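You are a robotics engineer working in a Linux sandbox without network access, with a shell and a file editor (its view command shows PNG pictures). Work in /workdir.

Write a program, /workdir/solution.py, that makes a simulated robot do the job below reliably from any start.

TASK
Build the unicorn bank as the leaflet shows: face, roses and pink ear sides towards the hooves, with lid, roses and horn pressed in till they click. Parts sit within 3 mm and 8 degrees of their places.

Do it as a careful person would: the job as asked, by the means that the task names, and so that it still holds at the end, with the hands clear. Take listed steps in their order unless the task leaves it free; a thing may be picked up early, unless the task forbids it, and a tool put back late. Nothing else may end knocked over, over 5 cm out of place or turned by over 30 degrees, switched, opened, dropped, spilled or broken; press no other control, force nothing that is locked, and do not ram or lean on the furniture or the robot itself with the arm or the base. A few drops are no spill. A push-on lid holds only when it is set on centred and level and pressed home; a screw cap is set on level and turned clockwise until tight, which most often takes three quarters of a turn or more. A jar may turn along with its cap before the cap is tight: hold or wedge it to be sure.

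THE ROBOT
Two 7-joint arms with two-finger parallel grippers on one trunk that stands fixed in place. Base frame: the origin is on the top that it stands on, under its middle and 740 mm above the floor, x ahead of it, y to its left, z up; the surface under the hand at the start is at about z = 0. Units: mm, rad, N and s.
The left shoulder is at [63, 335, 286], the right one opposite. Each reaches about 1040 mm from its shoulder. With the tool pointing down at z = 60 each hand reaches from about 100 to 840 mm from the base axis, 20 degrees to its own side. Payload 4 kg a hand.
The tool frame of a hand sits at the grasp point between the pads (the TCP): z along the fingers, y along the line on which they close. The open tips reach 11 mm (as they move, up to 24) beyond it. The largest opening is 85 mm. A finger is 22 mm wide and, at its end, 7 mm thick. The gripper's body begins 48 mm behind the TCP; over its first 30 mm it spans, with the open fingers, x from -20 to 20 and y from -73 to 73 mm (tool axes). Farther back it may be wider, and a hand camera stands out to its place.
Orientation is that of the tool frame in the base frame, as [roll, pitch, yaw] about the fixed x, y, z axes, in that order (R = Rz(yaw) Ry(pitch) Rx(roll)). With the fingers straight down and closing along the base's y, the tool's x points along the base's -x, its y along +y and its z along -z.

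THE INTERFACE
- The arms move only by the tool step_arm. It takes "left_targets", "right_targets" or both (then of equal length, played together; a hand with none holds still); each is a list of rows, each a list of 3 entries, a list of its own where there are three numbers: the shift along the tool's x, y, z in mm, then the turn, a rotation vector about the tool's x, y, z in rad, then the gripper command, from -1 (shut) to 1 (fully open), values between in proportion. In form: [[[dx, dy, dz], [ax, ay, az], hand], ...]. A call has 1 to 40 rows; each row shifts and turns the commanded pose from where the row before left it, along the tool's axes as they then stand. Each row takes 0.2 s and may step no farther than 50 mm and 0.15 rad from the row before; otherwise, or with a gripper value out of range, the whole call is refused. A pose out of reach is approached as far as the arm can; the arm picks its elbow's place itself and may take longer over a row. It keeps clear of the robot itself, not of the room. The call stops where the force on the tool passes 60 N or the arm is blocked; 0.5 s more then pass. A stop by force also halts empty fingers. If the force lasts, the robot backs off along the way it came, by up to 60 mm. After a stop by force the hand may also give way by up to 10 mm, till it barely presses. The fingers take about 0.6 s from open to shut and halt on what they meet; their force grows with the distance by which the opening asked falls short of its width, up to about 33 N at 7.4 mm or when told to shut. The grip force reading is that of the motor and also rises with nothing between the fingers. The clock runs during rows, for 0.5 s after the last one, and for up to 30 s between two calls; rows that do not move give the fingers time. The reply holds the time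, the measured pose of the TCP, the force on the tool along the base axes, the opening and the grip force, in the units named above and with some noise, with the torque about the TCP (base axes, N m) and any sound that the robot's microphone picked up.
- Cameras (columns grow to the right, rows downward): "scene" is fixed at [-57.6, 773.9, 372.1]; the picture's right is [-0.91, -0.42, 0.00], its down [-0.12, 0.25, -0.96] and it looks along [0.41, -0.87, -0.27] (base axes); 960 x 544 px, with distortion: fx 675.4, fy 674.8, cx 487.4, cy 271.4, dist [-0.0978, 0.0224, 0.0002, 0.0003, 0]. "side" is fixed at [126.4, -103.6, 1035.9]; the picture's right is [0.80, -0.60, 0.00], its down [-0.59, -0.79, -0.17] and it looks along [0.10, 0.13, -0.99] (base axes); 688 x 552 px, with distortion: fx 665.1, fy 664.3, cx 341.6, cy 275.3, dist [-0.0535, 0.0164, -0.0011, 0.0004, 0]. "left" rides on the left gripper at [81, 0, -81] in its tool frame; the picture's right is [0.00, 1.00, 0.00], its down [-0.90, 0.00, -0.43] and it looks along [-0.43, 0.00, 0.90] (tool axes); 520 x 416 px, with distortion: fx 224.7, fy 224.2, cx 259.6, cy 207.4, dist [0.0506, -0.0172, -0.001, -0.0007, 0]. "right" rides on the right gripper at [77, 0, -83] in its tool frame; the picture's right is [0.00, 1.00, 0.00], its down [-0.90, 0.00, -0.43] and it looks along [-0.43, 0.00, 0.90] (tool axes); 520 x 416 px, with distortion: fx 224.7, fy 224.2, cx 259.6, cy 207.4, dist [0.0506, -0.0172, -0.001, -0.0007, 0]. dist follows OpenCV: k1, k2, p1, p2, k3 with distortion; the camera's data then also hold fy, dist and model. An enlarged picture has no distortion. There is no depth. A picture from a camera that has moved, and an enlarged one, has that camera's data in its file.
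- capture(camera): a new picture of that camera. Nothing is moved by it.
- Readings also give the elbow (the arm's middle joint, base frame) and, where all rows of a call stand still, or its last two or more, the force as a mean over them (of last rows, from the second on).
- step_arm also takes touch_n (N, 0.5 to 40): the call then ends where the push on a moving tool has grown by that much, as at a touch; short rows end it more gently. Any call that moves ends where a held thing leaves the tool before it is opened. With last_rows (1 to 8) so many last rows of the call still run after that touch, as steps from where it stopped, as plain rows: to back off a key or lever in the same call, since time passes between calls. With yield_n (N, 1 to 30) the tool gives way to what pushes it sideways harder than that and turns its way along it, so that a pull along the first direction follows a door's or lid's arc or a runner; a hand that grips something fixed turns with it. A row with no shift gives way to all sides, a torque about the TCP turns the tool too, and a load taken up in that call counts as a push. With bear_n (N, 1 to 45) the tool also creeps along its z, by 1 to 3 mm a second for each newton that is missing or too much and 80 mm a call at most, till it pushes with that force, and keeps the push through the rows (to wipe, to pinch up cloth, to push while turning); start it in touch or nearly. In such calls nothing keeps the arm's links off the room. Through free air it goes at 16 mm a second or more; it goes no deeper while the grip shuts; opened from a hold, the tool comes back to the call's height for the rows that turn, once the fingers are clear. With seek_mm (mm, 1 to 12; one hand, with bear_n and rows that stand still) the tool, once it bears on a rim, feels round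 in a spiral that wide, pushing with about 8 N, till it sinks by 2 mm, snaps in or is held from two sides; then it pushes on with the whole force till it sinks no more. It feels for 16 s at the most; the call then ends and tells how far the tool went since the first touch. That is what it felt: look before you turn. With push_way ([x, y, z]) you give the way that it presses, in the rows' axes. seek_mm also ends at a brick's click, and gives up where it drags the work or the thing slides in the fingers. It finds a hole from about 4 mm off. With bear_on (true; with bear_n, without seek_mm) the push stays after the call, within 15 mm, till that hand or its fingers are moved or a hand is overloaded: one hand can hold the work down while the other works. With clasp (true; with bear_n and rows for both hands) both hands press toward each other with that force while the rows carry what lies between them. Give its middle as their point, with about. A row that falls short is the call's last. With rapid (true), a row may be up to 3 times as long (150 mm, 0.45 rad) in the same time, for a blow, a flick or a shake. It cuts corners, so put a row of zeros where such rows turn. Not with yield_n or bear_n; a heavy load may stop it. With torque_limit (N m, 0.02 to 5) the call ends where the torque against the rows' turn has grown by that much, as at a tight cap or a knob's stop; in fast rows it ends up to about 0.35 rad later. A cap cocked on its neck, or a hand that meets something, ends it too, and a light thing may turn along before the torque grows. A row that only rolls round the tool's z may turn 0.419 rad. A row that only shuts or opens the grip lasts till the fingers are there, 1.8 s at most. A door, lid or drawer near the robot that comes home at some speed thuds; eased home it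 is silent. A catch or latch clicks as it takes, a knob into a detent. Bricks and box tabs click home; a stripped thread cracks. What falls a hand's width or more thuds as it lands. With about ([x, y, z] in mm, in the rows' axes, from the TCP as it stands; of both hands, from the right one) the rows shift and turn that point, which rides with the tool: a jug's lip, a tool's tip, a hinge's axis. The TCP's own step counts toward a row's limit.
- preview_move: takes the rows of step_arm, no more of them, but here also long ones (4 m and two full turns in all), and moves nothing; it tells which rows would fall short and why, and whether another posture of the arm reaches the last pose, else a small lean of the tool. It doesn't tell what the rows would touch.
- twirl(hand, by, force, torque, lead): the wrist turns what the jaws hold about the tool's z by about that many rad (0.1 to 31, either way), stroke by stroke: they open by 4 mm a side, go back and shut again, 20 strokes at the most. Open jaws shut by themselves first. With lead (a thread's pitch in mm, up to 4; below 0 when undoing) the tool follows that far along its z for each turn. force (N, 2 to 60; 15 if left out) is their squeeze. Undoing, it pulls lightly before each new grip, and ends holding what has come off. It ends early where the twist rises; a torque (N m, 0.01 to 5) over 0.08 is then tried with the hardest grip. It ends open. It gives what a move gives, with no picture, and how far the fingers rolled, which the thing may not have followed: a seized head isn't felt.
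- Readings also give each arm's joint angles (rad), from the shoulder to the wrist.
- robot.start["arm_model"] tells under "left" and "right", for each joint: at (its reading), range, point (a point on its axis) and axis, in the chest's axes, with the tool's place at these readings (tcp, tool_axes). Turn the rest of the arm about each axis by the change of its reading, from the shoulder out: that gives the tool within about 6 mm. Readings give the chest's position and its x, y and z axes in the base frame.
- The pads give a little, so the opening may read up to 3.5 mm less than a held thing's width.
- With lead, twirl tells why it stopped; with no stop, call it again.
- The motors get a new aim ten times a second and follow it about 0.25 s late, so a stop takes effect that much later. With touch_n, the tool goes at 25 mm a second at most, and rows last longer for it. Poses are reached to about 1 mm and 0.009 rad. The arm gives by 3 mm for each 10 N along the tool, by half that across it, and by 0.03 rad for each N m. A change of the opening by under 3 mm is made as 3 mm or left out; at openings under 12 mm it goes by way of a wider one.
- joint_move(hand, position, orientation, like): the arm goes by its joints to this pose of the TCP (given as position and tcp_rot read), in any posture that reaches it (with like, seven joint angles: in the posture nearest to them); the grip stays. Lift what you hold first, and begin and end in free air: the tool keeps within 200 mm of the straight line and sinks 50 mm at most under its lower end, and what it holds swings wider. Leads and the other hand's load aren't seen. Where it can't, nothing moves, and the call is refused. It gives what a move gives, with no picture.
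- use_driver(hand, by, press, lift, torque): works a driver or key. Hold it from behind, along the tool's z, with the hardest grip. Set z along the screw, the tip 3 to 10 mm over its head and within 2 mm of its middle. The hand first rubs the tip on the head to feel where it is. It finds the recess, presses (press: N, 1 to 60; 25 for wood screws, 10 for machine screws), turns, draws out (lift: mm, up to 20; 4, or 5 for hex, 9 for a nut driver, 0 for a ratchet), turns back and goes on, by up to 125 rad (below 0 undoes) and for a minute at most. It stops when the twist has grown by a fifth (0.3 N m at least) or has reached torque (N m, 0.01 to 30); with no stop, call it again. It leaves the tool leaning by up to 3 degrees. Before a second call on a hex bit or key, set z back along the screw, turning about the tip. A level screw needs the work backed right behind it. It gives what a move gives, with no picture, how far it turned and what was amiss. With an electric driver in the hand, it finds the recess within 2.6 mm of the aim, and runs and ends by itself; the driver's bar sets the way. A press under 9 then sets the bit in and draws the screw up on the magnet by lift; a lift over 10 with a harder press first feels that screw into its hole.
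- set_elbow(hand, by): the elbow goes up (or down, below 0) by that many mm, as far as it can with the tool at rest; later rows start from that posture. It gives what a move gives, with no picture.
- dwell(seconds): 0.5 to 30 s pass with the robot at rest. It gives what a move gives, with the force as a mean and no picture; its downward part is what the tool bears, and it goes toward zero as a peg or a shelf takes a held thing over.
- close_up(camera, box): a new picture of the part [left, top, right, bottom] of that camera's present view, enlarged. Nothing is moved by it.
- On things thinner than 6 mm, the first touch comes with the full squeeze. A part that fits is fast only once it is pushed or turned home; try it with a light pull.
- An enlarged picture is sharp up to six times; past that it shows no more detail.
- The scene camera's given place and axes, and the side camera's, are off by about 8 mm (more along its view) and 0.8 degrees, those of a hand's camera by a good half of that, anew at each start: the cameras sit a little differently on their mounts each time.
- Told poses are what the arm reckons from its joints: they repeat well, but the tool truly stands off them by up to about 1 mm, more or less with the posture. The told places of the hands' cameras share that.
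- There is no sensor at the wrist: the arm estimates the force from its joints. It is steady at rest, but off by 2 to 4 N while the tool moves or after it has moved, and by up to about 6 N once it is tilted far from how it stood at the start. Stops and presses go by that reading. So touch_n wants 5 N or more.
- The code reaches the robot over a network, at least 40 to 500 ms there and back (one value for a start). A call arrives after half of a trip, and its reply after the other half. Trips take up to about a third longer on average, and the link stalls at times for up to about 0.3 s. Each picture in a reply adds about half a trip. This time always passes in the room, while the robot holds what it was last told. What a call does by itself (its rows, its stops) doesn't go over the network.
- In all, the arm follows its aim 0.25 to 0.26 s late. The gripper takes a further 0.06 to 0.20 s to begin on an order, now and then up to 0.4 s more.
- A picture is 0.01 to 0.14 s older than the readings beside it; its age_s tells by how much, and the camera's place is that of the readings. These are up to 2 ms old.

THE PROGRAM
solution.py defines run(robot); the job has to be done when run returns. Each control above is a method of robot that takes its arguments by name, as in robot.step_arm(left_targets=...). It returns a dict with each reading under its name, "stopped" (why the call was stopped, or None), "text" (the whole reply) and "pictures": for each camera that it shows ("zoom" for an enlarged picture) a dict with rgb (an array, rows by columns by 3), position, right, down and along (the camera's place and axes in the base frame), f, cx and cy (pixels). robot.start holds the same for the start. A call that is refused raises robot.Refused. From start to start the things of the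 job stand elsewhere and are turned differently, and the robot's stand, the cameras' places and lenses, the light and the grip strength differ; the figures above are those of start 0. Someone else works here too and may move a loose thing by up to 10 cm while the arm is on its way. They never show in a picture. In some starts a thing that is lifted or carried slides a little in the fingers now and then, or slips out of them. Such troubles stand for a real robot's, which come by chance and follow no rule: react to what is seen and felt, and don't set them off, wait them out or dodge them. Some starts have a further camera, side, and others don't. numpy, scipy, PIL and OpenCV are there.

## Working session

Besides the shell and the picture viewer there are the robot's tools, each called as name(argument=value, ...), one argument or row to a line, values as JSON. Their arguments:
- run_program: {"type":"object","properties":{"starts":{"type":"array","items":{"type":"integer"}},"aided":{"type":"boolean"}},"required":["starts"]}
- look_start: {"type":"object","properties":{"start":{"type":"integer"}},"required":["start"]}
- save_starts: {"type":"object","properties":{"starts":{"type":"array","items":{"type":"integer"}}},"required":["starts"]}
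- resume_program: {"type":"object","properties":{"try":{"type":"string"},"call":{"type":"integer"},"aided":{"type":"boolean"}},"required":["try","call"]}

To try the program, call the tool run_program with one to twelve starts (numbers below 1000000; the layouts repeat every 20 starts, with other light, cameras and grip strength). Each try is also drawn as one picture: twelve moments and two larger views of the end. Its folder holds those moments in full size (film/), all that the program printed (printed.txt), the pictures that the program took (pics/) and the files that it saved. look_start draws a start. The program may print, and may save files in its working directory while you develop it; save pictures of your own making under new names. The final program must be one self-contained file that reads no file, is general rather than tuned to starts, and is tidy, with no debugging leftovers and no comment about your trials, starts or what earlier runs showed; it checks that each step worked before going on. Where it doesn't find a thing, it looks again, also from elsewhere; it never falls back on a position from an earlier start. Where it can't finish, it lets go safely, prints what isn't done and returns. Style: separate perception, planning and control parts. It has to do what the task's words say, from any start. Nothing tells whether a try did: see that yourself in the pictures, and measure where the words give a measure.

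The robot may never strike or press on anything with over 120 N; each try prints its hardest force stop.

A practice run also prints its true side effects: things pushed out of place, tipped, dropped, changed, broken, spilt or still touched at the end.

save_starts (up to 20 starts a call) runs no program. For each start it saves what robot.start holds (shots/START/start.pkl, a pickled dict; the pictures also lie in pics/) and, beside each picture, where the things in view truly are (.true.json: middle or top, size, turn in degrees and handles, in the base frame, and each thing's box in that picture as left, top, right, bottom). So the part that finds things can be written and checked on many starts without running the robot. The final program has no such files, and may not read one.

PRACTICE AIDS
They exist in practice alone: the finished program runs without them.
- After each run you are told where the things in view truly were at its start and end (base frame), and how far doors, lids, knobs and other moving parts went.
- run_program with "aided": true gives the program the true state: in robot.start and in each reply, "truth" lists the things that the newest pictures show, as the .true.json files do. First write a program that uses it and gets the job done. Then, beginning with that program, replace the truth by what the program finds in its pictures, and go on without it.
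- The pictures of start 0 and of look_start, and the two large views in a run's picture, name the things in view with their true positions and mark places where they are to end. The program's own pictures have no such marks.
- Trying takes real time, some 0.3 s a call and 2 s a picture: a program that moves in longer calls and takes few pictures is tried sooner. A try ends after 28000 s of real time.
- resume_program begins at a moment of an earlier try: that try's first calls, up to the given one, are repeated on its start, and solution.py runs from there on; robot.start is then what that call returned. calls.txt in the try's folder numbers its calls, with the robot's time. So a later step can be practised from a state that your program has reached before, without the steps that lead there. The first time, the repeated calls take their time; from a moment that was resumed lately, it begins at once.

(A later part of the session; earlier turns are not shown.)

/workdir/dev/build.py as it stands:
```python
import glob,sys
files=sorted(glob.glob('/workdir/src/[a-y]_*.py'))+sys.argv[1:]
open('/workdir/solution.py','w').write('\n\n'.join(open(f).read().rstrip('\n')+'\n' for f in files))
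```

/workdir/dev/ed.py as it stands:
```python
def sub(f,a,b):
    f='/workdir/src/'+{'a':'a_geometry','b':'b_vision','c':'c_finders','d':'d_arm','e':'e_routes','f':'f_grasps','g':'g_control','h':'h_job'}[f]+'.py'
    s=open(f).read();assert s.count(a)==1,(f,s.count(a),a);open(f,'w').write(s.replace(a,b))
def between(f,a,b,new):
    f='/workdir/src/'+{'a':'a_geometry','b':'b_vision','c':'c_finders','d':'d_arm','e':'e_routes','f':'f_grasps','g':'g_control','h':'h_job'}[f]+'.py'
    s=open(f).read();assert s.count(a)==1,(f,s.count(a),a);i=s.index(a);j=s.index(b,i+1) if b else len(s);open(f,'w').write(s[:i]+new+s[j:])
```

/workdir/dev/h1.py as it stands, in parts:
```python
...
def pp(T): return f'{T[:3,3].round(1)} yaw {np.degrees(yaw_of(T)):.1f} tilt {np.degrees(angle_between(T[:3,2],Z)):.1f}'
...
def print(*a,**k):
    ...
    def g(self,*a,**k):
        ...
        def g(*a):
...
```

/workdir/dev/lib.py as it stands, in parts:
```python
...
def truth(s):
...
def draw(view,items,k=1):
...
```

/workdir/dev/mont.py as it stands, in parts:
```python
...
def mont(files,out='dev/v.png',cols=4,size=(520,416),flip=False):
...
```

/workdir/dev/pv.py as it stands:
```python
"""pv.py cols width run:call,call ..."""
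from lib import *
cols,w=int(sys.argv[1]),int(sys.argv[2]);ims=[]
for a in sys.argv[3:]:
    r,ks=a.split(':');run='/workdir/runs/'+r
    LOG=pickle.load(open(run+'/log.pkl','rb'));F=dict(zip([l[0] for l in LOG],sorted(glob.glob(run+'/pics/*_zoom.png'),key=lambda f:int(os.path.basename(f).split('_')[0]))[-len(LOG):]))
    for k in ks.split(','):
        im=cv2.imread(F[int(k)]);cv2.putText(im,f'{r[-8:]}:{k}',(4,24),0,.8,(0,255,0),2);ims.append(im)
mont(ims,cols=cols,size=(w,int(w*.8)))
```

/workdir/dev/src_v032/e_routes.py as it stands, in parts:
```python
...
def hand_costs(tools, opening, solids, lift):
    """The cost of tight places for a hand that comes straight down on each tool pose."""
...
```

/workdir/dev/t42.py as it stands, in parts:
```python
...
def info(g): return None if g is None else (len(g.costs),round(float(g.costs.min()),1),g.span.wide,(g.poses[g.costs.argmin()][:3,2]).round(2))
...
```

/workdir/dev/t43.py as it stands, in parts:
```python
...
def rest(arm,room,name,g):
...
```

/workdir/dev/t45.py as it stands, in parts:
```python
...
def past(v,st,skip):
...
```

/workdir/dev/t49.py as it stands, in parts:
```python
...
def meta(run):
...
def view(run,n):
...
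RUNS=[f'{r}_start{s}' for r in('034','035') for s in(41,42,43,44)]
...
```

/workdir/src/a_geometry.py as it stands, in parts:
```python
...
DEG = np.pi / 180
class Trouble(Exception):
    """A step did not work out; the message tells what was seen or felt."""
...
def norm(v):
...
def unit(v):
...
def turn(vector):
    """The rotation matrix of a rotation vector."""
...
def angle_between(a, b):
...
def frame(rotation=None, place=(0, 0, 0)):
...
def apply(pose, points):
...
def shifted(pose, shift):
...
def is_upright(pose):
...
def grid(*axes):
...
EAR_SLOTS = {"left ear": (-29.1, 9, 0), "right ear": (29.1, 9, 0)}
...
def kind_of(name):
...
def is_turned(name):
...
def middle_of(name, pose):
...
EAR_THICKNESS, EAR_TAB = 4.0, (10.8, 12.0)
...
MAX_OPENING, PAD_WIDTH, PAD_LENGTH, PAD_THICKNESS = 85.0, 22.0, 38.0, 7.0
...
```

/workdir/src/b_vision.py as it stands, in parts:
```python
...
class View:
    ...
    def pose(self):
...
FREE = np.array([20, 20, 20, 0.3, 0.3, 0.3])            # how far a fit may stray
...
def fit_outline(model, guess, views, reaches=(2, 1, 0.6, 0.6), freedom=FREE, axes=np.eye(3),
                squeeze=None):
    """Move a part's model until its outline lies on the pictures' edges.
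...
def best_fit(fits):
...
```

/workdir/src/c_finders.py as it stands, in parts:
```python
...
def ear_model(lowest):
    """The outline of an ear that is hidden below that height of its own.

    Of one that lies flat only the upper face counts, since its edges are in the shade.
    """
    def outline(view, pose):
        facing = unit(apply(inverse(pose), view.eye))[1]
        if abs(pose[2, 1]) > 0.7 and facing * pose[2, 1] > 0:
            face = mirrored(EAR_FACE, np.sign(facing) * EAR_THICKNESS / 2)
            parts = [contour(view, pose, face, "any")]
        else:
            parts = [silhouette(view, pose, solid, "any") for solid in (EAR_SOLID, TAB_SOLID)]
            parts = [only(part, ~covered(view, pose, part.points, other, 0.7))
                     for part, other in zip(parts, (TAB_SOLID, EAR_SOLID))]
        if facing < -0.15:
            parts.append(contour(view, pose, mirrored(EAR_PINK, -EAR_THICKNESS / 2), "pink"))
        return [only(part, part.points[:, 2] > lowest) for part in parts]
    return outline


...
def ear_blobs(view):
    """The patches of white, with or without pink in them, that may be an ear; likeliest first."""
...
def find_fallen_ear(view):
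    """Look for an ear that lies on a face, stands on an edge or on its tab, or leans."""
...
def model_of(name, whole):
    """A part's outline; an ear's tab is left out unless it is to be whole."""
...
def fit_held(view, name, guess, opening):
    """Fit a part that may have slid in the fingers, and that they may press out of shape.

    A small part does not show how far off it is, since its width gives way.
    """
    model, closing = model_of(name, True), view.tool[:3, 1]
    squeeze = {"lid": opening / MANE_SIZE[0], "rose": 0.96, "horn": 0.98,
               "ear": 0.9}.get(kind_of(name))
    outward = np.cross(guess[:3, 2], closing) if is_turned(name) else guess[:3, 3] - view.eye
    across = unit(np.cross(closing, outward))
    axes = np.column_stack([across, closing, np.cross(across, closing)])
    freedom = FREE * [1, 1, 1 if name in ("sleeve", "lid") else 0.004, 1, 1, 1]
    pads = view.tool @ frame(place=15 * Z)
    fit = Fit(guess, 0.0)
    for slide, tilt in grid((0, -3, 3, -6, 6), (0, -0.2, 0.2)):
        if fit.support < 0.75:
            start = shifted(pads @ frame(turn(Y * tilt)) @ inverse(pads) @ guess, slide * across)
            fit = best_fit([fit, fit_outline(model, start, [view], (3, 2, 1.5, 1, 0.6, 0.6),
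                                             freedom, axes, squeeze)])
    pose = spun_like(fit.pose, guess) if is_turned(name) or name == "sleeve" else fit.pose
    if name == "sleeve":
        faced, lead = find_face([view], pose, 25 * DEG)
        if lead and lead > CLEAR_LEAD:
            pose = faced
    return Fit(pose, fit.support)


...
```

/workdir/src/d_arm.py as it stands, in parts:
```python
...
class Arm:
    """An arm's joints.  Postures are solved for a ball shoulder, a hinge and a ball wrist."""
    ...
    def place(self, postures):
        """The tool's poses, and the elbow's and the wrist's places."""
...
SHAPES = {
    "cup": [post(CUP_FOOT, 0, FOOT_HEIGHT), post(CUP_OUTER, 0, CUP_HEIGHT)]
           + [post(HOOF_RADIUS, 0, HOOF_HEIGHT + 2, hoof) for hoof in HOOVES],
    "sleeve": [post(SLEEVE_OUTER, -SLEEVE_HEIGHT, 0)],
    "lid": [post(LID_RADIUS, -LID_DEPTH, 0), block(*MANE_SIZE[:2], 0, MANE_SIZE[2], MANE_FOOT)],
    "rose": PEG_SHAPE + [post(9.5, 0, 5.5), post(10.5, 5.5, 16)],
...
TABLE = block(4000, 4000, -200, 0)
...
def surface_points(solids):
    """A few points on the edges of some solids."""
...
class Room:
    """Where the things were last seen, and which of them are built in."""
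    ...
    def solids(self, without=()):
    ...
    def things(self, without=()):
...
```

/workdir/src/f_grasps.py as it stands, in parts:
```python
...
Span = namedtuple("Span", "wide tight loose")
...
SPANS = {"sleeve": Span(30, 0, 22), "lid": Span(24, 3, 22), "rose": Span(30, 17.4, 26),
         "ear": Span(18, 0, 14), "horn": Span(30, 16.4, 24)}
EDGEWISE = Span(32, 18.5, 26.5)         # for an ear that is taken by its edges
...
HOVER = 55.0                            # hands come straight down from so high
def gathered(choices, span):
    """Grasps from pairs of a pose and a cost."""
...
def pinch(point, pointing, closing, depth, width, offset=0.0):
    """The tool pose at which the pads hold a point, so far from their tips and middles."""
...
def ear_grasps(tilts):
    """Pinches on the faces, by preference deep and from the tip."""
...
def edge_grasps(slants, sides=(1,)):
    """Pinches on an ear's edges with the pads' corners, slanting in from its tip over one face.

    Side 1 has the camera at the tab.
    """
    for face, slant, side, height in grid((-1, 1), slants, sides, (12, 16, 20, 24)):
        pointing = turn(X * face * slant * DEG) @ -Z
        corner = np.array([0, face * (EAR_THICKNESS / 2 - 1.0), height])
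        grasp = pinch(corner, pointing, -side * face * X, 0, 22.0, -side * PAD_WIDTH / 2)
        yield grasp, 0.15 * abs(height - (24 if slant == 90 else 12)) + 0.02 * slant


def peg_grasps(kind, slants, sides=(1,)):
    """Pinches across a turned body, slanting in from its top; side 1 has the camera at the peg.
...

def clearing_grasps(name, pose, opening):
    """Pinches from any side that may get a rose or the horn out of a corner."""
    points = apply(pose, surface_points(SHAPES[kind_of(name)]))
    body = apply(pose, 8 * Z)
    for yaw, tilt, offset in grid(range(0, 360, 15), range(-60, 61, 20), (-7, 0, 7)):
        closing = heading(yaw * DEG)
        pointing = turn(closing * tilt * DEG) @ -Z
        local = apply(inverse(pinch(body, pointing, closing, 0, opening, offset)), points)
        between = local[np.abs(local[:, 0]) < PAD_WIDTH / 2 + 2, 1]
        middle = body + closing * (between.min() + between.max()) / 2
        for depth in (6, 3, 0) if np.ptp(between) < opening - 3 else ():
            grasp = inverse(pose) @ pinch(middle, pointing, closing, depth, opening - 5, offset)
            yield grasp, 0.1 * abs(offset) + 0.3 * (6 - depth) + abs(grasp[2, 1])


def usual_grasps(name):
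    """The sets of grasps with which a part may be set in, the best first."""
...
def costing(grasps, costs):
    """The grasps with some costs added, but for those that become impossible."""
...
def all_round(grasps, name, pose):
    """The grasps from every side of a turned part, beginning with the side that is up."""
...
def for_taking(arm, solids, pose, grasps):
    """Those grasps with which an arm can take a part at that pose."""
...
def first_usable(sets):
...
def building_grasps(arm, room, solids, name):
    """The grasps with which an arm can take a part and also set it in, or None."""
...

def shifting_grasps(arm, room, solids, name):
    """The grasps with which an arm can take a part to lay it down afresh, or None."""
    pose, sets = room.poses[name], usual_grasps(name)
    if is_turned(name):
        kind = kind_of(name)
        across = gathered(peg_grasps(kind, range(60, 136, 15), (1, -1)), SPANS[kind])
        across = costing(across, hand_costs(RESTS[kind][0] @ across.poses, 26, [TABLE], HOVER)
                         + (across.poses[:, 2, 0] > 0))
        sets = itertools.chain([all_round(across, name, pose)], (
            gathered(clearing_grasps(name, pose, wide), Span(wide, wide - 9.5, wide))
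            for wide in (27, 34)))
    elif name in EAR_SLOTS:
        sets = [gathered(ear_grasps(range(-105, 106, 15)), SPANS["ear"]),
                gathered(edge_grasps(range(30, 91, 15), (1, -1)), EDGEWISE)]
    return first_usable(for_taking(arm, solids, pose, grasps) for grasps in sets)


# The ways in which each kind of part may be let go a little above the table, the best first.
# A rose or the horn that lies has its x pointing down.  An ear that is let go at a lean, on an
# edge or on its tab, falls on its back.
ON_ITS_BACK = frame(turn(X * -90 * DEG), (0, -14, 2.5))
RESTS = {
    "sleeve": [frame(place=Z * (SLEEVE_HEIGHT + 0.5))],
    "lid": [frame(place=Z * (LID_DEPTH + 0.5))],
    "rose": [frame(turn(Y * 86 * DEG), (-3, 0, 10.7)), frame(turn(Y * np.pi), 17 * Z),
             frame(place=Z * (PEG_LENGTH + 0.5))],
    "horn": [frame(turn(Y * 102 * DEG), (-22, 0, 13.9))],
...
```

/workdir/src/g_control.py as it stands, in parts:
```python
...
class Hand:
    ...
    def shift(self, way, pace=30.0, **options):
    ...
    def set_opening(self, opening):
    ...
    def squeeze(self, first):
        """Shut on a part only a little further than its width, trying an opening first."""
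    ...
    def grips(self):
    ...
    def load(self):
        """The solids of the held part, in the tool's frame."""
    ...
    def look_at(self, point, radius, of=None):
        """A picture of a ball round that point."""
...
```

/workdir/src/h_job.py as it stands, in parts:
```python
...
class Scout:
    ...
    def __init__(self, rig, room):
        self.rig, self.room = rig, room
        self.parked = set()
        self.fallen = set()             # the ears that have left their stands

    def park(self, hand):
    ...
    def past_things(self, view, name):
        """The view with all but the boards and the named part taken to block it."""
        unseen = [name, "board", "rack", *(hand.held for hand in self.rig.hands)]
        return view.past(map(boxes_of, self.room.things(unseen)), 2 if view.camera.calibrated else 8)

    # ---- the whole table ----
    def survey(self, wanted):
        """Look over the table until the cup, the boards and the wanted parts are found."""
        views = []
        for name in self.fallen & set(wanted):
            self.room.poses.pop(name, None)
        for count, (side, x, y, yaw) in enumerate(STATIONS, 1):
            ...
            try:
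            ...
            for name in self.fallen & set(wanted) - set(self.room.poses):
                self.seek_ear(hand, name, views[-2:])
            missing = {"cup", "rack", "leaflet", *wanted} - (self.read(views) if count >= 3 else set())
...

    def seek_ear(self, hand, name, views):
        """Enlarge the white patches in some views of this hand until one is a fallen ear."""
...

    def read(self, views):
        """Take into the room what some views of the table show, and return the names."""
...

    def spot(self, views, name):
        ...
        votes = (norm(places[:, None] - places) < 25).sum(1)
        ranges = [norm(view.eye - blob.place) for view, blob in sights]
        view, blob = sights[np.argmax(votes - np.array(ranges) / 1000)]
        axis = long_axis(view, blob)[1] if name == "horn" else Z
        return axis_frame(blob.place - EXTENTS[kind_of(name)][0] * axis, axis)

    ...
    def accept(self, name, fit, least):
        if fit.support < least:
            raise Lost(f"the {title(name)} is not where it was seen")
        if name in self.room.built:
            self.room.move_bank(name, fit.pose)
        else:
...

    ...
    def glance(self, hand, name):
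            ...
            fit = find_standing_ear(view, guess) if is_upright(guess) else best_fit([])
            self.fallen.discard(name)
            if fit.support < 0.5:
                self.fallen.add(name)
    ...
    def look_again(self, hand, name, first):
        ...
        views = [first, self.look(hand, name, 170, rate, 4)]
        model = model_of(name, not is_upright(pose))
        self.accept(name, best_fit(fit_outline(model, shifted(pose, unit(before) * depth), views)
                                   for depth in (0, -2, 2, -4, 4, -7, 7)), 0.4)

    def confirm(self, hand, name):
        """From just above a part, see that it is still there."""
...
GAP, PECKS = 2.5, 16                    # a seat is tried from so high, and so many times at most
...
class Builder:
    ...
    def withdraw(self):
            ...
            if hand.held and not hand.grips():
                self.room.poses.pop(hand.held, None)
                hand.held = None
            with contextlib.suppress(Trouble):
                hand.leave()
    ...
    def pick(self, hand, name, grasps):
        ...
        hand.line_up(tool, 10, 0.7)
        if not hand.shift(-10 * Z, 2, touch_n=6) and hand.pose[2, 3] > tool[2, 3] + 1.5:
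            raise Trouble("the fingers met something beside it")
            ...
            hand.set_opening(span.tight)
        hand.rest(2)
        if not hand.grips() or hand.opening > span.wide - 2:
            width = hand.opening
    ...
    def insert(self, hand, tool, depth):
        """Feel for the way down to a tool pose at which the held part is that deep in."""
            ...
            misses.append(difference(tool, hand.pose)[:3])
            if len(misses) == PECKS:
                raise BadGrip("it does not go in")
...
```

View /workdir/dev/v.png

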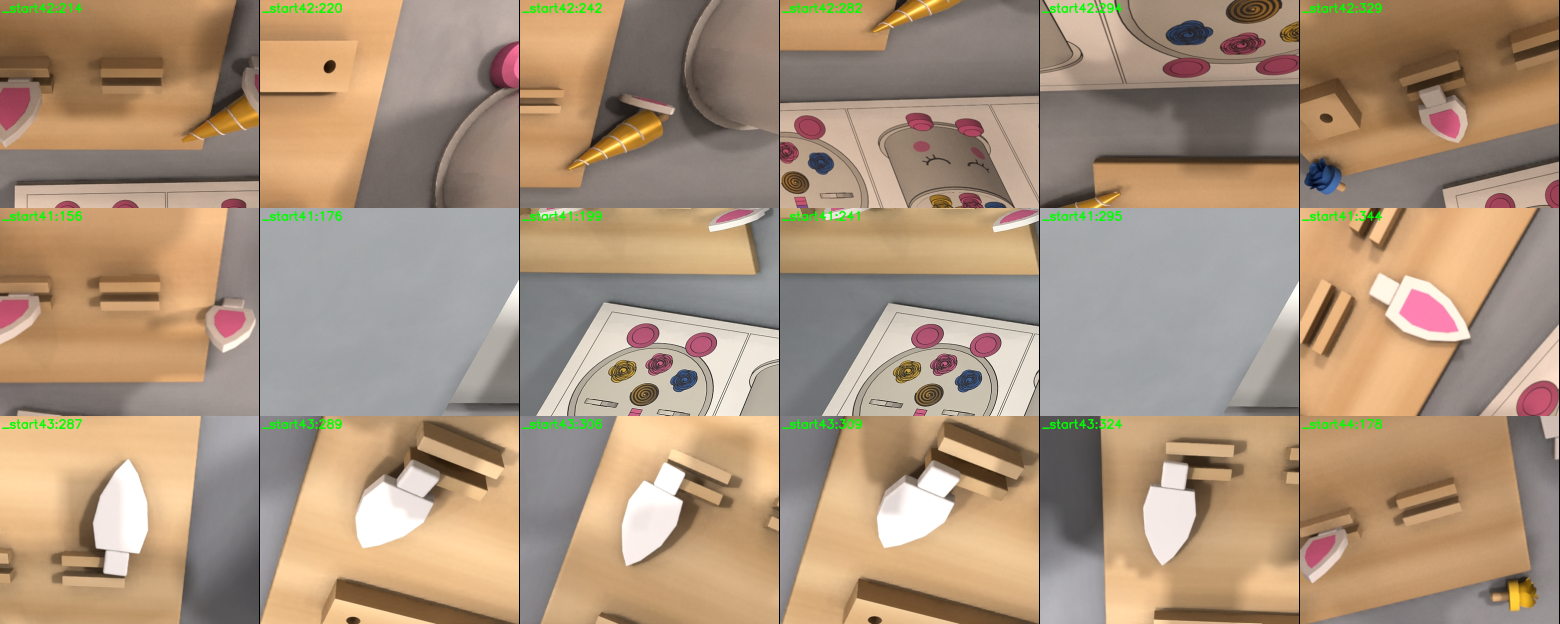

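```bash
cd /workdir/dev; cat > t53.py <<'E'
from t49 import *
ims=[]
for run in RUNS[4:]:
    H=pickle.load(open(f'/workdir/runs/{run}/truth.pkl','rb'))[1];T=meta(run)[2]
    for n,name,guess in H:
        if name not in EAR_SLOTS: continue
        v=view(run,n);f=fit_held(v,name,guess,v.opening);c=apply(f.pose,13.75*Z)
        t=min([t for t in T[n] if 'foam ear' in t['name']],key=lambda t:norm(t['centre']-c))
        e=t['centre']-c;ray=unit(c-v.eye)
        print(run[-2:],n,round(f.support,2),'err in ear frame',(f.pose[:3,:3].T@e).round(1),'along ray',round(e@ray,1),'tilt est',round(np.degrees(angle_between(f.pose[:3,2],Z)),1),'true',t['tilt'],'ray in ear',(f.pose[:3,:3].T@ray).round(2))
        ims.append(draw(v,[(ear_model(-np.inf),f.pose)],1))
mont(ims[:8],cols=4,size=(390,312))
E
python3 t53.py
```

```text
41 415 0.8 err in ear frame [ 0.1  0.  -0. ] along ray 0.0 tilt est 85.6 true 90 ray in ear [-0.04  0.96 -0.27]
41 449 0.68 err in ear frame [ 0.1  1.6 -0.6] along ray 1.7 tilt est 67.5 true 79 ray in ear [-0.01  0.97 -0.25]
41 455 0.82 err in ear frame [-0.1  0.2 -0.2] along ray 0.2 tilt est 5.5 true 11 ray in ear [ 0.02  0.99 -0.16]
41 460 0.83 err in ear frame [-0.6  0.3  0.6] along ray 0.3 tilt est 0.2 true 6 ray in ear [-0.03  0.99 -0.15]
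42 382 0.79 err in ear frame [-0.4  1.9 -1.7] along ray 2.4 tilt est 85.8 true 90 ray in ear [-0.03  0.9  -0.44]
42 389 0.87 err in ear frame [ 0.5  2.  -1.8] along ray 2.6 tilt est 1.4 true 4 ray in ear [-0.04  0.89 -0.46]
43 207 0.8 err in ear frame [-0.5  0.4 -0.1] along ray 0.4 tilt est 87.0 true 90 ray in ear [ 0.03  0.92 -0.4 ]
43 213 0.84 err in ear frame [ 0.   0.7 -0.6] along ray 0.9 tilt est 1.1 true 3 ray in ear [ 0.02  0.91 -0.42]
```

View /workdir/dev/v.png

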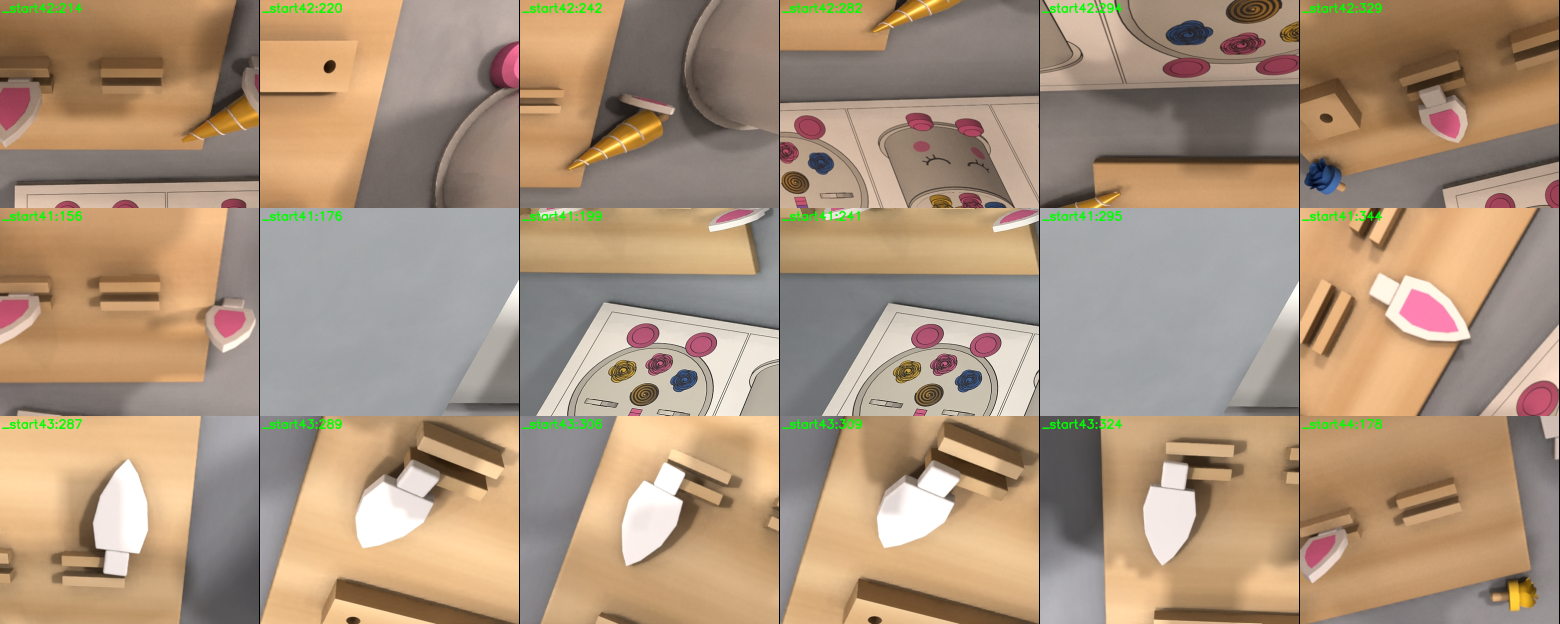

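```bash
cd /workdir; cat dev/mont.py; cat > dev/e51.py <<'E'
import sys;sys.path.insert(0,'dev')
from ed import *
sub('c','''    Of one that lies flat only the upper face counts, since its edges are in the shade.
''','''    Of a whole one only the near face counts, since its edges may be as dark as the table.
''')
sub('c','if abs(pose[2, 1]) > 0.7 and facing * pose[2, 1] > 0:','if lowest < 0 and abs(facing) > 0.3:')
sub('c','''    A small part does not show how far off it is, since its width gives way.
''','''    A small part does not show how far off it is, since its width gives way, and an ear, which
    faces the camera, does not show how it leans.
''')
between('c','    freedom = FREE * [1, 1, 1 if name','    pads = view.tool','''    lean = 0.03 if name in EAR_SLOTS else 1
    freedom = FREE * [1, 1, 1 if name in ("sleeve", "lid") else 0.004, lean, lean, 1]
''')
sub('c','grid((0, -3, 3, -6, 6), (0, -0.2, 0.2))','grid((0, -3, 3, -6, 6), (0, -0.2 * lean, 0.2 * lean))')
sub('h','''        self.fallen = set()             # the ears that have left their stands
''','''        self.fallen = set()             # the ears that may have left their stands
        self.misled = []                # (name, place) where a thing was sought in vain
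''')
sub('h','''        return view.past(map(boxes_of, self.room.things(unseen)), 2 if view.camera.calibrated else 8)
''','''        margin = 3 if view.camera.calibrated else 8
        return view.past(map(boxes_of, self.room.things(unseen)), margin)

    def letdowns(self, name, place):
        """How often a thing was sought in vain at about that place."""
        return sum(norm((place - spot)[:2]) < 20 for other, spot in self.misled if other == name)
''')
sub('h','self.seek_ear(hand, name, views[-2:])','self.seek_ear(hand, name, views[-2:], 0.75 if count <= 3 else 0.55)')
between('h','    def seek_ear','    def read','''    def seek_ear(self, hand, name, views, least):
        """Enlarge the white patches in some views of this hand until one is a fallen ear."""
        tried = []
        for blob in [blob for view in views for blob in ear_blobs(self.past_things(view, name))]:
            if len(tried) < 8 and all(norm(blob.place - place) > 15 for place in tried):
                tried.append(blob.place)
                fit = find_fallen_ear(self.past_things(hand.look_at(blob.place, 45), name))
                if fit.support > least + 0.1 * self.letdowns(name, middle_of(name, fit.pose)):
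                    self.accept(name, fit, least)
                    return

''')
sub('h','''        ranges = [norm(view.eye - blob.place) for view, blob in sights]
        view, blob = sights[np.argmax(votes - np.array(ranges) / 1000)]
''','''        doubts = [norm(view.eye - blob.place) / 1000 + 10 * self.letdowns(name, blob.place)
                  for view, blob in sights]
        view, blob = sights[np.argmax(votes - doubts)]
''')
sub('h','''        if fit.support < least:
            raise Lost''','''        if fit.support < least:
            self.misled.append((name, middle_of(name, self.room.poses[name])))
            raise Lost''')
sub('h','''            self.fallen.discard(name)
''','')
between('h','        model = model_of(name, not is_upright(pose))\n        self.accept(name, best_fit(fit_outline(model, shifted(pose, unit','    def confirm','''        model, middle = model_of(name, not is_upright(pose)), frame(place=14 * Z)
        leans = (0, -12, 12) if name in self.fallen else (0,)
        guesses = [shifted(pose @ middle @ frame(turn(X * lean * DEG)) @ inverse(middle),
                           unit(before) * depth)
                   for lean, depth in grid(leans, (0, -2, 2, -4, 4, -7, 7))]
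        self.accept(name, best_fit(fit_outline(model, guess, views) for guess in guesses), 0.4)

''')
sub('h','''                self.room.poses.pop(hand.held, None)
''','''                self.room.poses.pop(hand.held, None)
                self.scout.fallen |= {hand.held} & set(EAR_SLOTS)
''')
between('h','        if not hand.shift(-10 * Z, 2, touch_n=6)','        hand.rest(2)\n        if not hand.grips() or','''        by_edges = name in EAR_SLOTS and span != SPANS["ear"]       # then down to what it lies on
        if (not hand.shift(-(13 if by_edges else 10) * Z, 1.3 if by_edges else 2, touch_n=6)
                and hand.pose[2, 3] > tool[2, 3] + 1.5):
            raise Trouble("the fingers met something beside it")
        if is_turned(name) or by_edges:
            hand.squeeze(span.tight)
        else:
            hand.set_opening(span.tight)
''')
sub('h','if len(misses) == PECKS:','if len(misses) == (PECKS // 2 if name in EAR_SLOTS else PECKS):')
between('f','def clearing_grasps','    for yaw, tilt, offset','''def clearing_grasps(name, pose, opening):
    """Pinches from any side that may get a small part out of a corner."""
    points = apply(pose, surface_points(SHAPES[kind_of(name)]))
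    body, firmest = (apply(pose, 8 * Z), 1) if is_turned(name) else (apply(pose, 14 * Z), 2)
''')
sub('f','''            yield grasp, 0.1 * abs(offset) + 0.3 * (6 - depth) + abs(grasp[2, 1])''','''            askew = abs(grasp[2, 1]) if is_turned(name) else 8 * abs(grasp[0, 1] * grasp[2, 1])
            yield grasp, 0.1 * abs(offset) + 0.3 * (6 - depth) + askew''')
sub('f','''    body, firmest = (apply(pose, 8 * Z), 1) if is_turned(name) else (apply(pose, 14 * Z), 2)
''','''    body = apply(pose, (8 if is_turned(name) else 14) * Z)
''')
between('f','def shifting_grasps','# The ways in which each kind','''def shifting_grasps(arm, room, solids, name):
    """The grasps with which an arm can take a part to lay it down afresh, or None."""
    pose, kind = room.poses[name], kind_of(name)
    if is_turned(name):
        across = gathered(peg_grasps(kind, range(60, 136, 15), (1, -1)), SPANS[kind])
        across = costing(across, hand_costs(RESTS[kind][0] @ across.poses, 26, [TABLE], HOVER)
                         + (across.poses[:, 2, 0] > 0))
        sets, openings = [all_round(across, name, pose)], (27, 34)
    elif kind == "ear":
        sets, openings = [gathered(ear_grasps(range(-105, 106, 15)), SPANS[kind]),
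                          gathered(edge_grasps(range(30, 91, 15), (1, -1)), EDGEWISE)], (34, 60)
    else:
        sets, openings = usual_grasps(name), ()
    sets = itertools.chain(sets, (
        gathered(clearing_grasps(name, pose, wide), Span(wide, wide - 9.5, wide))
        for wide in openings))
    return first_usable(for_taking(arm, solids, pose, grasps) for grasps in sets)


''')
E
python3 dev/e51.py; cd dev; cat > t54.py <<'E'
from t43 import *
from t49 import state
for run,name,n in(('035_start44','left ear',199),('035_start43','left ear',164),('035_start43','right ear',290),('035_start42','right ear',349)):
    S=pickle.load(open(f'/workdir/runs/{run}/states.pkl','rb'));d=pickle.load(open(f'/workdir/runs/{run}/start.pkl','rb'));chest=frame(np.transpose(d['chest axes']),d['chest position'])
    st=[x for l,x in S if x['n']>=n-1][0];room=Room();room.poses=st['poses'];room.built=st['built'];print(run,name,st['n'],pp(room.poses[name]))
    for h in('left','right'):
        arm=Arm(d['arm_model'][h],chest);t=time.time();b=building_grasps(arm,room,room.solids([name]),name);g=shifting_grasps(arm,room,room.solids([name]),name)
        print('  ',h,info(b),info(g),g and g.poses[g.costs.argmin()][:3,1].round(2),round(time.time()-t,1),g and rest(arm,room,name,g))
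E
python3 t54.py
```

```text
import sys,glob,cv2,numpy as np
def mont(files,out='dev/v.png',cols=4,size=(520,416),flip=False):
    ims=[]
    for f in files:
        im=cv2.imread(f) if isinstance(f,str) else f
        s=min(size[0]/im.shape[1],size[1]/im.shape[0]); 
        if abs(s-1)>.03: im=cv2.resize(im,None,fx=s,fy=s,interpolation=cv2.INTER_AREA)
        t=np.zeros((size[1],size[0],3),np.uint8); im=im[:size[1],:size[0]]; t[:im.shape[0],:im.shape[1]]=im
        if isinstance(f,str): cv2.putText(t,f.split('/')[-1][:-4],(2,12),0,.45,(0,255,0),1)
        ims.append(t)
    while len(ims)%cols: ims.append(np.zeros_like(ims[0]))
    cv2.imwrite(out,np.vstack([np.hstack(ims[i:i+cols]) for i in range(0,len(ims),cols)]))
if __name__=='__main__':
    cols=int(sys.argv[1]); w=int(sys.argv[2]); mont(sys.argv[3:],cols=cols,size=(w,int(w*.8)))
035_start44 left ear 198 [325.69 -90.54   1.38] yaw -100.7 tilt 89.7
   left None (18, 4.7, 60, array([ 0.03, -1.  , -0.  ])) [-0.1  -0.01  0.99] 1.4 rest 1 [408.  23.   2.] z-axis [0.5 0.9 0. ] cost 14.0 2.6s
   right None (16, 4.9, 60, array([ 0.03, -1.  , -0.  ])) [-0.1  -0.01  0.99] 1.4 rest 1 [415. -21.   2.] z-axis [-0. -1.  0.] cost 13.9 2.7s
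035_start43 left ear 163 [391.33  74.99   1.95] yaw -94.4 tilt 90.5
   left None (6, 6.3, 34, array([0.02, 1.  , 0.01])) [ 1.   -0.02  0.1 ] 0.4 rest 0 [450. 119.   2.] z-axis [-0. -1.  0.] cost 18.4 2.9s
   right None (6, 6.3, 34, array([0.02, 1.  , 0.01])) [ 1.   -0.02  0.1 ] 0.4 rest 0 [158. 147.   2.] z-axis [ 0.9 -0.5  0. ] cost 7.7 4.6s
035_start43 right ear 289 [355.24  16.61  18.3 ] yaw -98.6 tilt 90.2
   left (1, 10.3, 32, array([ 0.  , -0.64, -0.77])) (31, 2.8, 32, array([ 0.  , -0.87, -0.5 ])) [1. 0. 0.] 0.2 rest 1 [ 359. -245.    2.] z-axis [-1.  0. -0.] cost 16.1 1.6s
   right (1, 8.4, 32, array([ 0.  , -0.64, -0.77])) (31, 2.2, 32, array([ 0.  , -0.71, -0.71])) [1. 0. 0.] 0.2 rest 1 [158. 147.   2.] z-axis [ 0.9 -0.5 -0. ] cost 15.0 2.8s
035_start42 right ear 348 [ 327.92 -107.36   18.97] yaw -90.3 tilt 101.7
   left None (6, 3.0, 32, array([ 0.  ,  0.97, -0.26])) [-1. -0. -0.] 0.2 rest 0 [ 287. -322.    2.] z-axis [-0.9  0.5  0. ] cost 8.6 1.5s
   right None (6, 3.2, 32, array([ 0.,  1., -0.])) [-1. -0. -0.] 0.1 rest 0 [ 443. -233.    2.] z-axis [ 0.5 -0.9  0. ] cost 8.1 1.9s
```

```bash
cd /workdir; python3 - <<'E'
import sys;sys.path.insert(0,'dev')
from ed import *
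sub('f','''        corner = np.array([0, face * (EAR_THICKNESS / 2 - 1.0), height])
        grasp = pinch(corner, pointing, -side * face * X, 0, 22.0, -side * PAD_WIDTH / 2)
''','''        grasp = pinch(height * Z, pointing, -side * face * X, 0, 22.0, -side * PAD_WIDTH / 2)
''')
sub('h','(13 if by_edges else 10)','(14 if by_edges else 10)')
E
sed -i "s#out='dev/v.png'#out='/workdir/dev/v.png'#" dev/mont.py; cd dev; python3 t48.py | head -5 | cut -c1-200; cd ..; echo "ATTEMPTS=8" > dev/x15.py; python3 dev/build.py dev/h1.py dev/x13.py dev/x15.py
```

```text
[ 314. -100.    0.] yaw -97.0 tilt 0.0 [339.    85.28   0.  ] yaw -88.0 tilt 0.0
17 left ear 0 ['32 4.4 30', 'shift rest 0 [ 380. -434.    2.] z-axis [0. 1. 0.] cost 7.1 2.0s', 'shift rest 0 [ 333. -427.    2.] z-axis [0.9 0.5 0. ] cost 7.0 1.9s', '32 4.7 30']
17 left ear 1 ['shift rest 1 [ 333. -427.    2.] z-axis [0.9 0.5 0. ] cost 14.1 1.9s', '32 9.6 40', '32 9.5 40', 'shift rest 1 [ 373. -432.    2.] z-axis [0.5 0.9 0. ] cost 14.3 1.8s']
17 left ear 2 ['shift rest 4 [ 295. -420.   12.] z-axis [ 0.3 -0.   0.9] cost 15.2 1.9s', 'shift rest 4 [ 295. -420.   12.] z-axis [ 0.3 -0.   0.9] cost 15.3 1.6s', 'shift rest 3 [ 332. -310.   14.] z
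17 left ear 3 ['shift rest 2 [ 378. -399.   14.] z-axis [-0.  1.  0.] cost 13.0 1.3s', 'shift rest 2 [ 343. -434.   12.] z-axis [-0.  1.  0.] cost 12.0 1.5s', '18 7.5 45', '18 7.1 45']
```

run_program(
  starts=[41,42,43,44,46,50,51,53],
  aided=true,
)

```text
start 41: the program ran to its end; ended at 2173 s after 1074 calls; force stops 0; side effects: none; picture: runs/036_start41/film.png
truly, at the start (base frame, mm): bank cup middle [320.0, -22.0, 45.0], turned -87.0 degrees; face sleeve middle [432.0, 310.0, 47.0], turned 62.0 degrees; foam ear middle [365.0, -200.0, 35.0], turned -90.0 degrees; foam ear middle [365.0, -255.0, 35.0], turned -90.0 degrees; maned bank lid middle [216.0, 209.0, 27.0], turned 157.0 degrees; peg rose middle [181.0, -289.0, 10.0], turned -20.0 degrees; peg rose middle [247.0, -298.0, 19.0], turned 14.0 degrees; peg rose middle [270.0, -136.0, 10.0], turned 5.0 degrees; peg horn middle [217.0, -248.0, 14.0], turned 178.0 degrees; leaflet middle [580.0, -84.0, 133.0], turned -100.0 degrees; bank first parts board middle [326.0, 194.0, 5.0], turned -86.0 degrees; bank second parts board middle [325.0, -255.0, 11.0], turned -90.0 degrees
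truly, at the end (base frame, mm): bank cup middle [319.0, -22.0, 45.0], turned -87.0 degrees; face sleeve middle [327.0, -21.0, 47.0], turned -86.0 degrees; foam ear middle [335.0, 8.0, 108.0], turned -87.0 degrees; foam ear middle [374.0, -122.0, 12.0], turned 88.0 degrees; maned bank lid middle [327.0, -21.0, 99.0], turned -87.0 degrees; peg rose middle [303.0, 3.0, 96.0], turned 22.0 degrees; peg rose middle [293.0, -23.0, 96.0], turned -133.0 degrees; peg rose middle [306.0, -48.0, 96.0], turned -127.0 degrees; peg horn middle [323.0, -22.0, 117.0], turned 3.0 degrees; bank second parts board middle [325.0, -255.0, 11.0], turned -90.0 degrees
Not done: right ear.

start 42: the program ran to its end; ended at 2061 s after 913 calls; force stops 0; side effects: none; picture: runs/036_start42/film.png
truly, at the start (base frame, mm): bank cup middle [275.0, 100.0, 45.0], turned -90.0 degrees; face sleeve middle [339.0, 427.0, 50.0], turned -177.0 degrees; foam ear middle [315.0, -50.0, 35.0], turned -90.0 degrees; foam ear middle [315.0, -105.0, 35.0], turned -90.0 degrees; maned bank lid middle [176.0, 253.0, 26.0], turned 105.0 degrees; peg rose middle [364.0, -194.0, 19.0], turned -74.0 degrees; peg rose middle [139.0, -20.0, 10.0], turned -142.0 degrees; peg rose middle [356.0, -242.0, 10.0], turned 10.0 degrees; peg horn middle [342.0, 10.0, 12.0], turned 50.0 degrees; leaflet middle [506.0, 79.0, 133.0], turned -88.0 degrees; bank second parts board middle [275.0, -105.0, 11.0], turned -90.0 degrees; bank first parts board middle [285.0, 328.0, 5.0], turned -88.0 degrees
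truly, at the end (base frame, mm): bank cup middle [273.0, 99.0, 45.0], turned -89.0 degrees; face sleeve middle [280.0, 99.0, 47.0], turned -91.0 degrees; foam ear middle [289.0, 128.0, 108.0], turned 90.0 degrees; foam ear middle [322.0, -86.0, 31.0], turned -90.0 degrees; maned bank lid middle [281.0, 99.0, 99.0], turned -89.0 degrees; peg rose middle [258.0, 124.0, 96.0], turned -85.0 degrees; peg rose middle [247.0, 99.0, 96.0], turned 81.0 degrees; peg rose middle [259.0, 73.0, 96.0], turned -136.0 degrees; peg horn middle [277.0, 99.0, 117.0], turned -142.0 degrees
Not done: right ear.

start 43: the program ran to its end; ended at 1569 s after 788 calls; force stops 0; side effects: none; picture: runs/036_start43/film.png
truly, at the start (base frame, mm): bank cup middle [334.0, 164.0, 45.0], turned -103.0 degrees; face sleeve middle [409.0, 302.0, 49.0], turned 168.0 degrees; foam ear middle [367.0, 5.0, 35.0], turned -92.0 degrees; foam ear middle [365.0, -50.0, 35.0], turned -92.0 degrees; maned bank lid middle [413.0, 462.0, 28.0], turned 43.0 degrees; peg rose middle [229.0, -69.0, 19.0], turned 6.0 degrees; peg rose middle [449.0, 200.0, 10.0], turned 58.0 degrees; peg rose middle [260.0, -130.0, 19.0], turned 68.0 degrees; peg horn middle [421.0, -53.0, 17.0], turned -87.0 degrees; bank second parts board middle [325.0, -48.0, 11.0], turned -92.0 degrees; bank first parts board middle [330.0, 390.0, 5.0], turned -95.0 degrees; leaflet middle [618.0, 178.0, 133.0], turned -89.0 degrees
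truly, at the end (base frame, mm): bank cup middle [335.0, 162.0, 45.0], turned -99.0 degrees; face sleeve middle [343.0, 161.0, 47.0], turned -99.0 degrees; foam ear middle [357.0, 188.0, 108.0], turned 81.0 degrees; foam ear middle [348.0, 130.0, 108.0], turned -99.0 degrees; maned bank lid middle [344.0, 160.0, 99.0], turned -99.0 degrees; peg rose middle [325.0, 189.0, 96.0], turned -25.0 degrees; peg rose middle [310.0, 166.0, 96.0], turned 133.0 degrees; peg rose middle [318.0, 139.0, 96.0], turned -151.0 degrees; peg horn middle [340.0, 161.0, 117.0], turned 96.0 degrees; bank first parts board middle [330.0, 390.0, 5.0], turned -95.0 degrees
The unicorn bank is built.

start 44: the program ran to its end; ended at 1789 s after 729 calls; force stops 0; side effects: none; picture: runs/036_start44/film.png
truly, at the start (base frame, mm): bank cup middle [290.0, 7.0, 45.0], turned -81.0 degrees; face sleeve middle [377.0, 382.0, 47.0], turned 118.0 degrees; foam ear middle [332.0, -163.0, 35.0], turned -93.0 degrees; foam ear middle [329.0, -218.0, 35.0], turned -93.0 degrees; maned bank lid middle [259.0, 157.0, 28.0], turned 71.0 degrees; peg rose middle [451.0, -172.0, 10.0], turned 94.0 degrees; peg rose middle [402.0, 138.0, 14.0], turned -1.0 degrees; peg rose middle [408.0, -135.0, 10.0], turned 169.0 degrees; peg horn middle [255.0, -329.0, 12.0], turned -45.0 degrees; leaflet middle [599.0, -34.0, 133.0], turned -96.0 degrees; bank second parts board middle [289.0, -216.0, 11.0], turned -93.0 degrees; bank first parts board middle [328.0, 240.0, 5.0], turned -67.0 degrees
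truly, at the end (base frame, mm): bank cup middle [299.0, 8.0, 45.0], turned -82.0 degrees; face sleeve middle [307.0, 9.0, 47.0], turned -82.0 degrees; foam ear middle [312.0, 40.0, 108.0], turned -84.0 degrees; foam ear middle [319.0, -18.0, 108.0], turned -82.0 degrees; maned bank lid middle [307.0, 10.0, 99.0], turned -83.0 degrees; peg rose middle [281.0, 32.0, 96.0], turned 21.0 degrees; peg rose middle [273.0, 5.0, 96.0], turned 179.0 degrees; peg rose middle [288.0, -19.0, 96.0], turned -163.0 degrees; peg horn middle [303.0, 9.0, 117.0], turned -165.0 degrees
The unicorn bank is built.

start 46: the program ran to its end; ended at 1340 s after 635 calls; force stops 0; side effects: none; picture: runs/036_start46/film.png
truly, at the start (base frame, mm): bank cup middle [248.0, 20.0, 45.0], turned -93.0 degrees; face sleeve middle [350.0, 333.0, 48.0], turned 177.0 degrees; foam ear middle [275.0, -122.0, 35.0], turned -87.0 degrees; foam ear middle [278.0, -177.0, 35.0], turned -87.0 degrees; maned bank lid middle [206.0, 251.0, 28.0], turned 6.0 degrees; peg rose middle [220.0, 131.0, 19.0], turned -7.0 degrees; peg rose middle [144.0, -67.0, 10.0], turned 7.0 degrees; peg rose middle [142.0, -116.0, 19.0], turned -177.0 degrees; peg horn middle [404.0, -93.0, 8.0], turned -116.0 degrees; leaflet middle [542.0, -25.0, 133.0], turned -88.0 degrees; bank second parts board middle [238.0, -179.0, 11.0], turned -87.0 degrees; bank first parts board middle [287.0, 206.0, 5.0], turned -95.0 degrees
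truly, at the end (base frame, mm): bank cup middle [246.0, 20.0, 45.0], turned -93.0 degrees; face sleeve middle [255.0, 20.0, 47.0], turned -94.0 degrees; foam ear middle [265.0, 48.0, 108.0], turned -93.0 degrees; foam ear middle [262.0, -10.0, 108.0], turned -93.0 degrees; maned bank lid middle [255.0, 19.0, 99.0], turned -93.0 degrees; peg rose middle [234.0, 46.0, 96.0], turned -52.0 degrees; peg rose middle [221.0, 21.0, 96.0], turned 52.0 degrees; peg rose middle [231.0, -5.0, 96.0], turned -113.0 degrees; peg horn middle [251.0, 20.0, 117.0], turned 142.0 degrees
The unicorn bank is built.

start 50: the program ran to its end; ended at 1887 s after 748 calls; force stops 0; side effects: none; picture: runs/036_start50/film.png
truly, at the start (base frame, mm): bank cup middle [259.0, 127.0, 45.0], turned -84.0 degrees; face sleeve middle [368.0, 338.0, 52.0], turned -174.0 degrees; foam ear middle [315.0, 0.0, 35.0], turned -90.0 degrees; foam ear middle [315.0, -55.0, 35.0], turned -90.0 degrees; maned bank lid middle [214.0, 354.0, 28.0], turned 136.0 degrees; peg rose middle [189.0, -87.0, 19.0], turned -59.0 degrees; peg rose middle [237.0, 236.0, 11.0], turned 178.0 degrees; peg rose middle [139.0, -102.0, 10.0], turned -115.0 degrees; peg horn middle [381.0, 63.0, 8.0], turned -35.0 degrees; leaflet middle [560.0, 145.0, 133.0], turned -94.0 degrees; bank second parts board middle [275.0, -55.0, 11.0], turned -90.0 degrees; bank first parts board middle [303.0, 340.0, 5.0], turned -96.0 degrees
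truly, at the end (base frame, mm): bank cup middle [259.0, 126.0, 45.0], turned -82.0 degrees; face sleeve middle [267.0, 127.0, 47.0], turned -82.0 degrees; foam ear middle [272.0, 157.0, 108.0], turned -81.0 degrees; foam ear middle [280.0, 100.0, 108.0], turned -82.0 degrees; maned bank lid middle [267.0, 127.0, 99.0], turned -82.0 degrees; peg rose middle [241.0, 149.0, 96.0], turned 166.0 degrees; peg rose middle [233.0, 122.0, 96.0], turned 131.0 degrees; peg rose middle [248.0, 99.0, 96.0], turned -125.0 degrees; peg horn middle [263.0, 126.0, 117.0], turned 171.0 degrees
The unicorn bank is built.

start 51: the program ran to its end; ended at 2481 s after 941 calls; force stops 0; side effects: none; picture: runs/036_start51/film.png
truly, at the start (base frame, mm): bank cup middle [342.0, 30.0, 45.0], turned -90.0 degrees; face sleeve middle [383.0, 372.0, 47.0], turned 84.0 degrees; foam ear middle [365.0, -100.0, 35.0], turned -90.0 degrees; foam ear middle [365.0, -155.0, 35.0], turned -90.0 degrees; maned bank lid middle [223.0, 214.0, 28.0], turned -92.0 degrees; peg rose middle [184.0, -217.0, 10.0], turned 127.0 degrees; peg rose middle [204.0, -159.0, 14.0], turned -105.0 degrees; peg rose middle [443.0, -164.0, 14.0], turned 88.0 degrees; peg horn middle [406.0, -248.0, 17.0], turned -115.0 degrees; leaflet middle [576.0, 36.0, 133.0], turned -98.0 degrees; bank second parts board middle [325.0, -155.0, 11.0], turned -90.0 degrees; bank first parts board middle [292.0, 250.0, 5.0], turned -82.0 degrees
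truly, at the end (base frame, mm): bank cup middle [340.0, 30.0, 45.0], turned -91.0 degrees; face sleeve middle [347.0, 30.0, 47.0], turned -90.0 degrees; foam ear middle [169.0, -315.0, 2.0], turned 117.0 degrees; foam ear middle [370.0, -102.0, 44.0], turned -98.0 degrees; maned bank lid middle [348.0, 30.0, 99.0], turned -91.0 degrees; peg rose middle [326.0, 56.0, 96.0], turned 29.0 degrees; peg rose middle [314.0, 31.0, 96.0], turned -113.0 degrees; peg rose middle [325.0, 5.0, 96.0], turned 1.0 degrees; peg horn middle [344.0, 30.0, 117.0], turned -165.0 degrees; leaflet middle [576.0, 36.0, 133.0], turned -98.0 degrees; bank second parts board middle [325.0, -156.0, 11.0], turned -90.0 degrees; bank first parts board middle [292.0, 250.0, 5.0], turned -82.0 degrees
Not done: left ear, right ear.

start 53: the program ran to its end; ended at 2063 s after 900 calls; force stops 0; side effects: none; picture: runs/036_start53/film.png
truly, at the start (base frame, mm): bank cup middle [303.0, 104.0, 45.0], turned -70.0 degrees; face sleeve middle [314.0, 435.0, 48.0], turned -110.0 degrees; foam ear middle [365.0, -50.0, 35.0], turned -90.0 degrees; foam ear middle [365.0, -105.0, 35.0], turned -90.0 degrees; maned bank lid middle [321.0, 256.0, 28.0], turned -166.0 degrees; peg rose middle [196.0, 231.0, 11.0], turned -80.0 degrees; peg rose middle [215.0, -146.0, 11.0], turned -85.0 degrees; peg rose middle [188.0, -105.0, 10.0], turned 101.0 degrees; peg horn middle [460.0, -117.0, 8.0], turned -48.0 degrees; leaflet middle [601.0, 81.0, 133.0], turned -89.0 degrees; bank second parts board middle [325.0, -105.0, 11.0], turned -90.0 degrees; bank first parts board middle [302.0, 304.0, 5.0], turned -90.0 degrees
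truly, at the end (base frame, mm): bank cup middle [303.0, 103.0, 45.0], turned -70.0 degrees; face sleeve middle [311.0, 105.0, 47.0], turned -70.0 degrees; foam ear middle [309.0, 136.0, 108.0], turned -72.0 degrees; foam ear middle [329.0, 81.0, 108.0], turned -70.0 degrees; maned bank lid middle [311.0, 106.0, 99.0], turned -70.0 degrees; peg rose middle [281.0, 122.0, 96.0], turned -165.0 degrees; peg rose middle [279.0, 94.0, 96.0], turned 64.0 degrees; peg rose middle [298.0, 74.0, 96.0], turned -111.0 degrees; peg horn middle [307.0, 104.0, 117.0], turned 37.0 degrees
The unicorn bank is built.
```

```bash
cd /workdir; ls runs/036_start43/film | tail -3; for s in 42 43; do grep "seated.*ear" runs/036_start$s/trace.txt | cut -c1-110; done; python3 dev/pv.py 4 390 036_start43:$(grep "seated.*ear" runs/036_start43/trace.txt | awk '{print $1}' | uniq | sed -n '1p;$p' | paste -sd,) 036_start42:$(grep "seated.*ear" runs/036_start42/trace.txt | awk '{print $1}' | uniq | sed -n '1p;$p' | paste -sd,)
```

```text
09_1122s.png
10_1392s.png
11_1569s.png
 465  seated left ear (array([ 0.  , -0.28,  0.24]), array([-0.57, -0.06, -0.05]))
 754  seated left ear (array([ 0.  , -0.26,  0.44]), array([-0.3 , -0.11, -0.06]))
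 911  seated left ear (array([ 0.  , -0.37,  0.28]), array([-0.48, -0.07, -0.09]))
 674  seated right ear (array([-0.  , -0.02,  0.25]), array([ 0.07, -0.06, -0.04]))
 745  seated right ear (array([-0.  , -0.01,  0.31]), array([ 0.07, -0.1 , -0.03]))
 785  seated left ear (array([-0.04, -0.23,  0.84]), array([-0.3 , -0.04, -0.03]))
 787  seated right ear (array([0.  , 0.04, 0.11]), array([ 0.28, -0.03, -0.01]))
 787  seated left ear (array([-0.02, -0.15,  0.99]), array([-0.01, -0.12,  0.01]))
```

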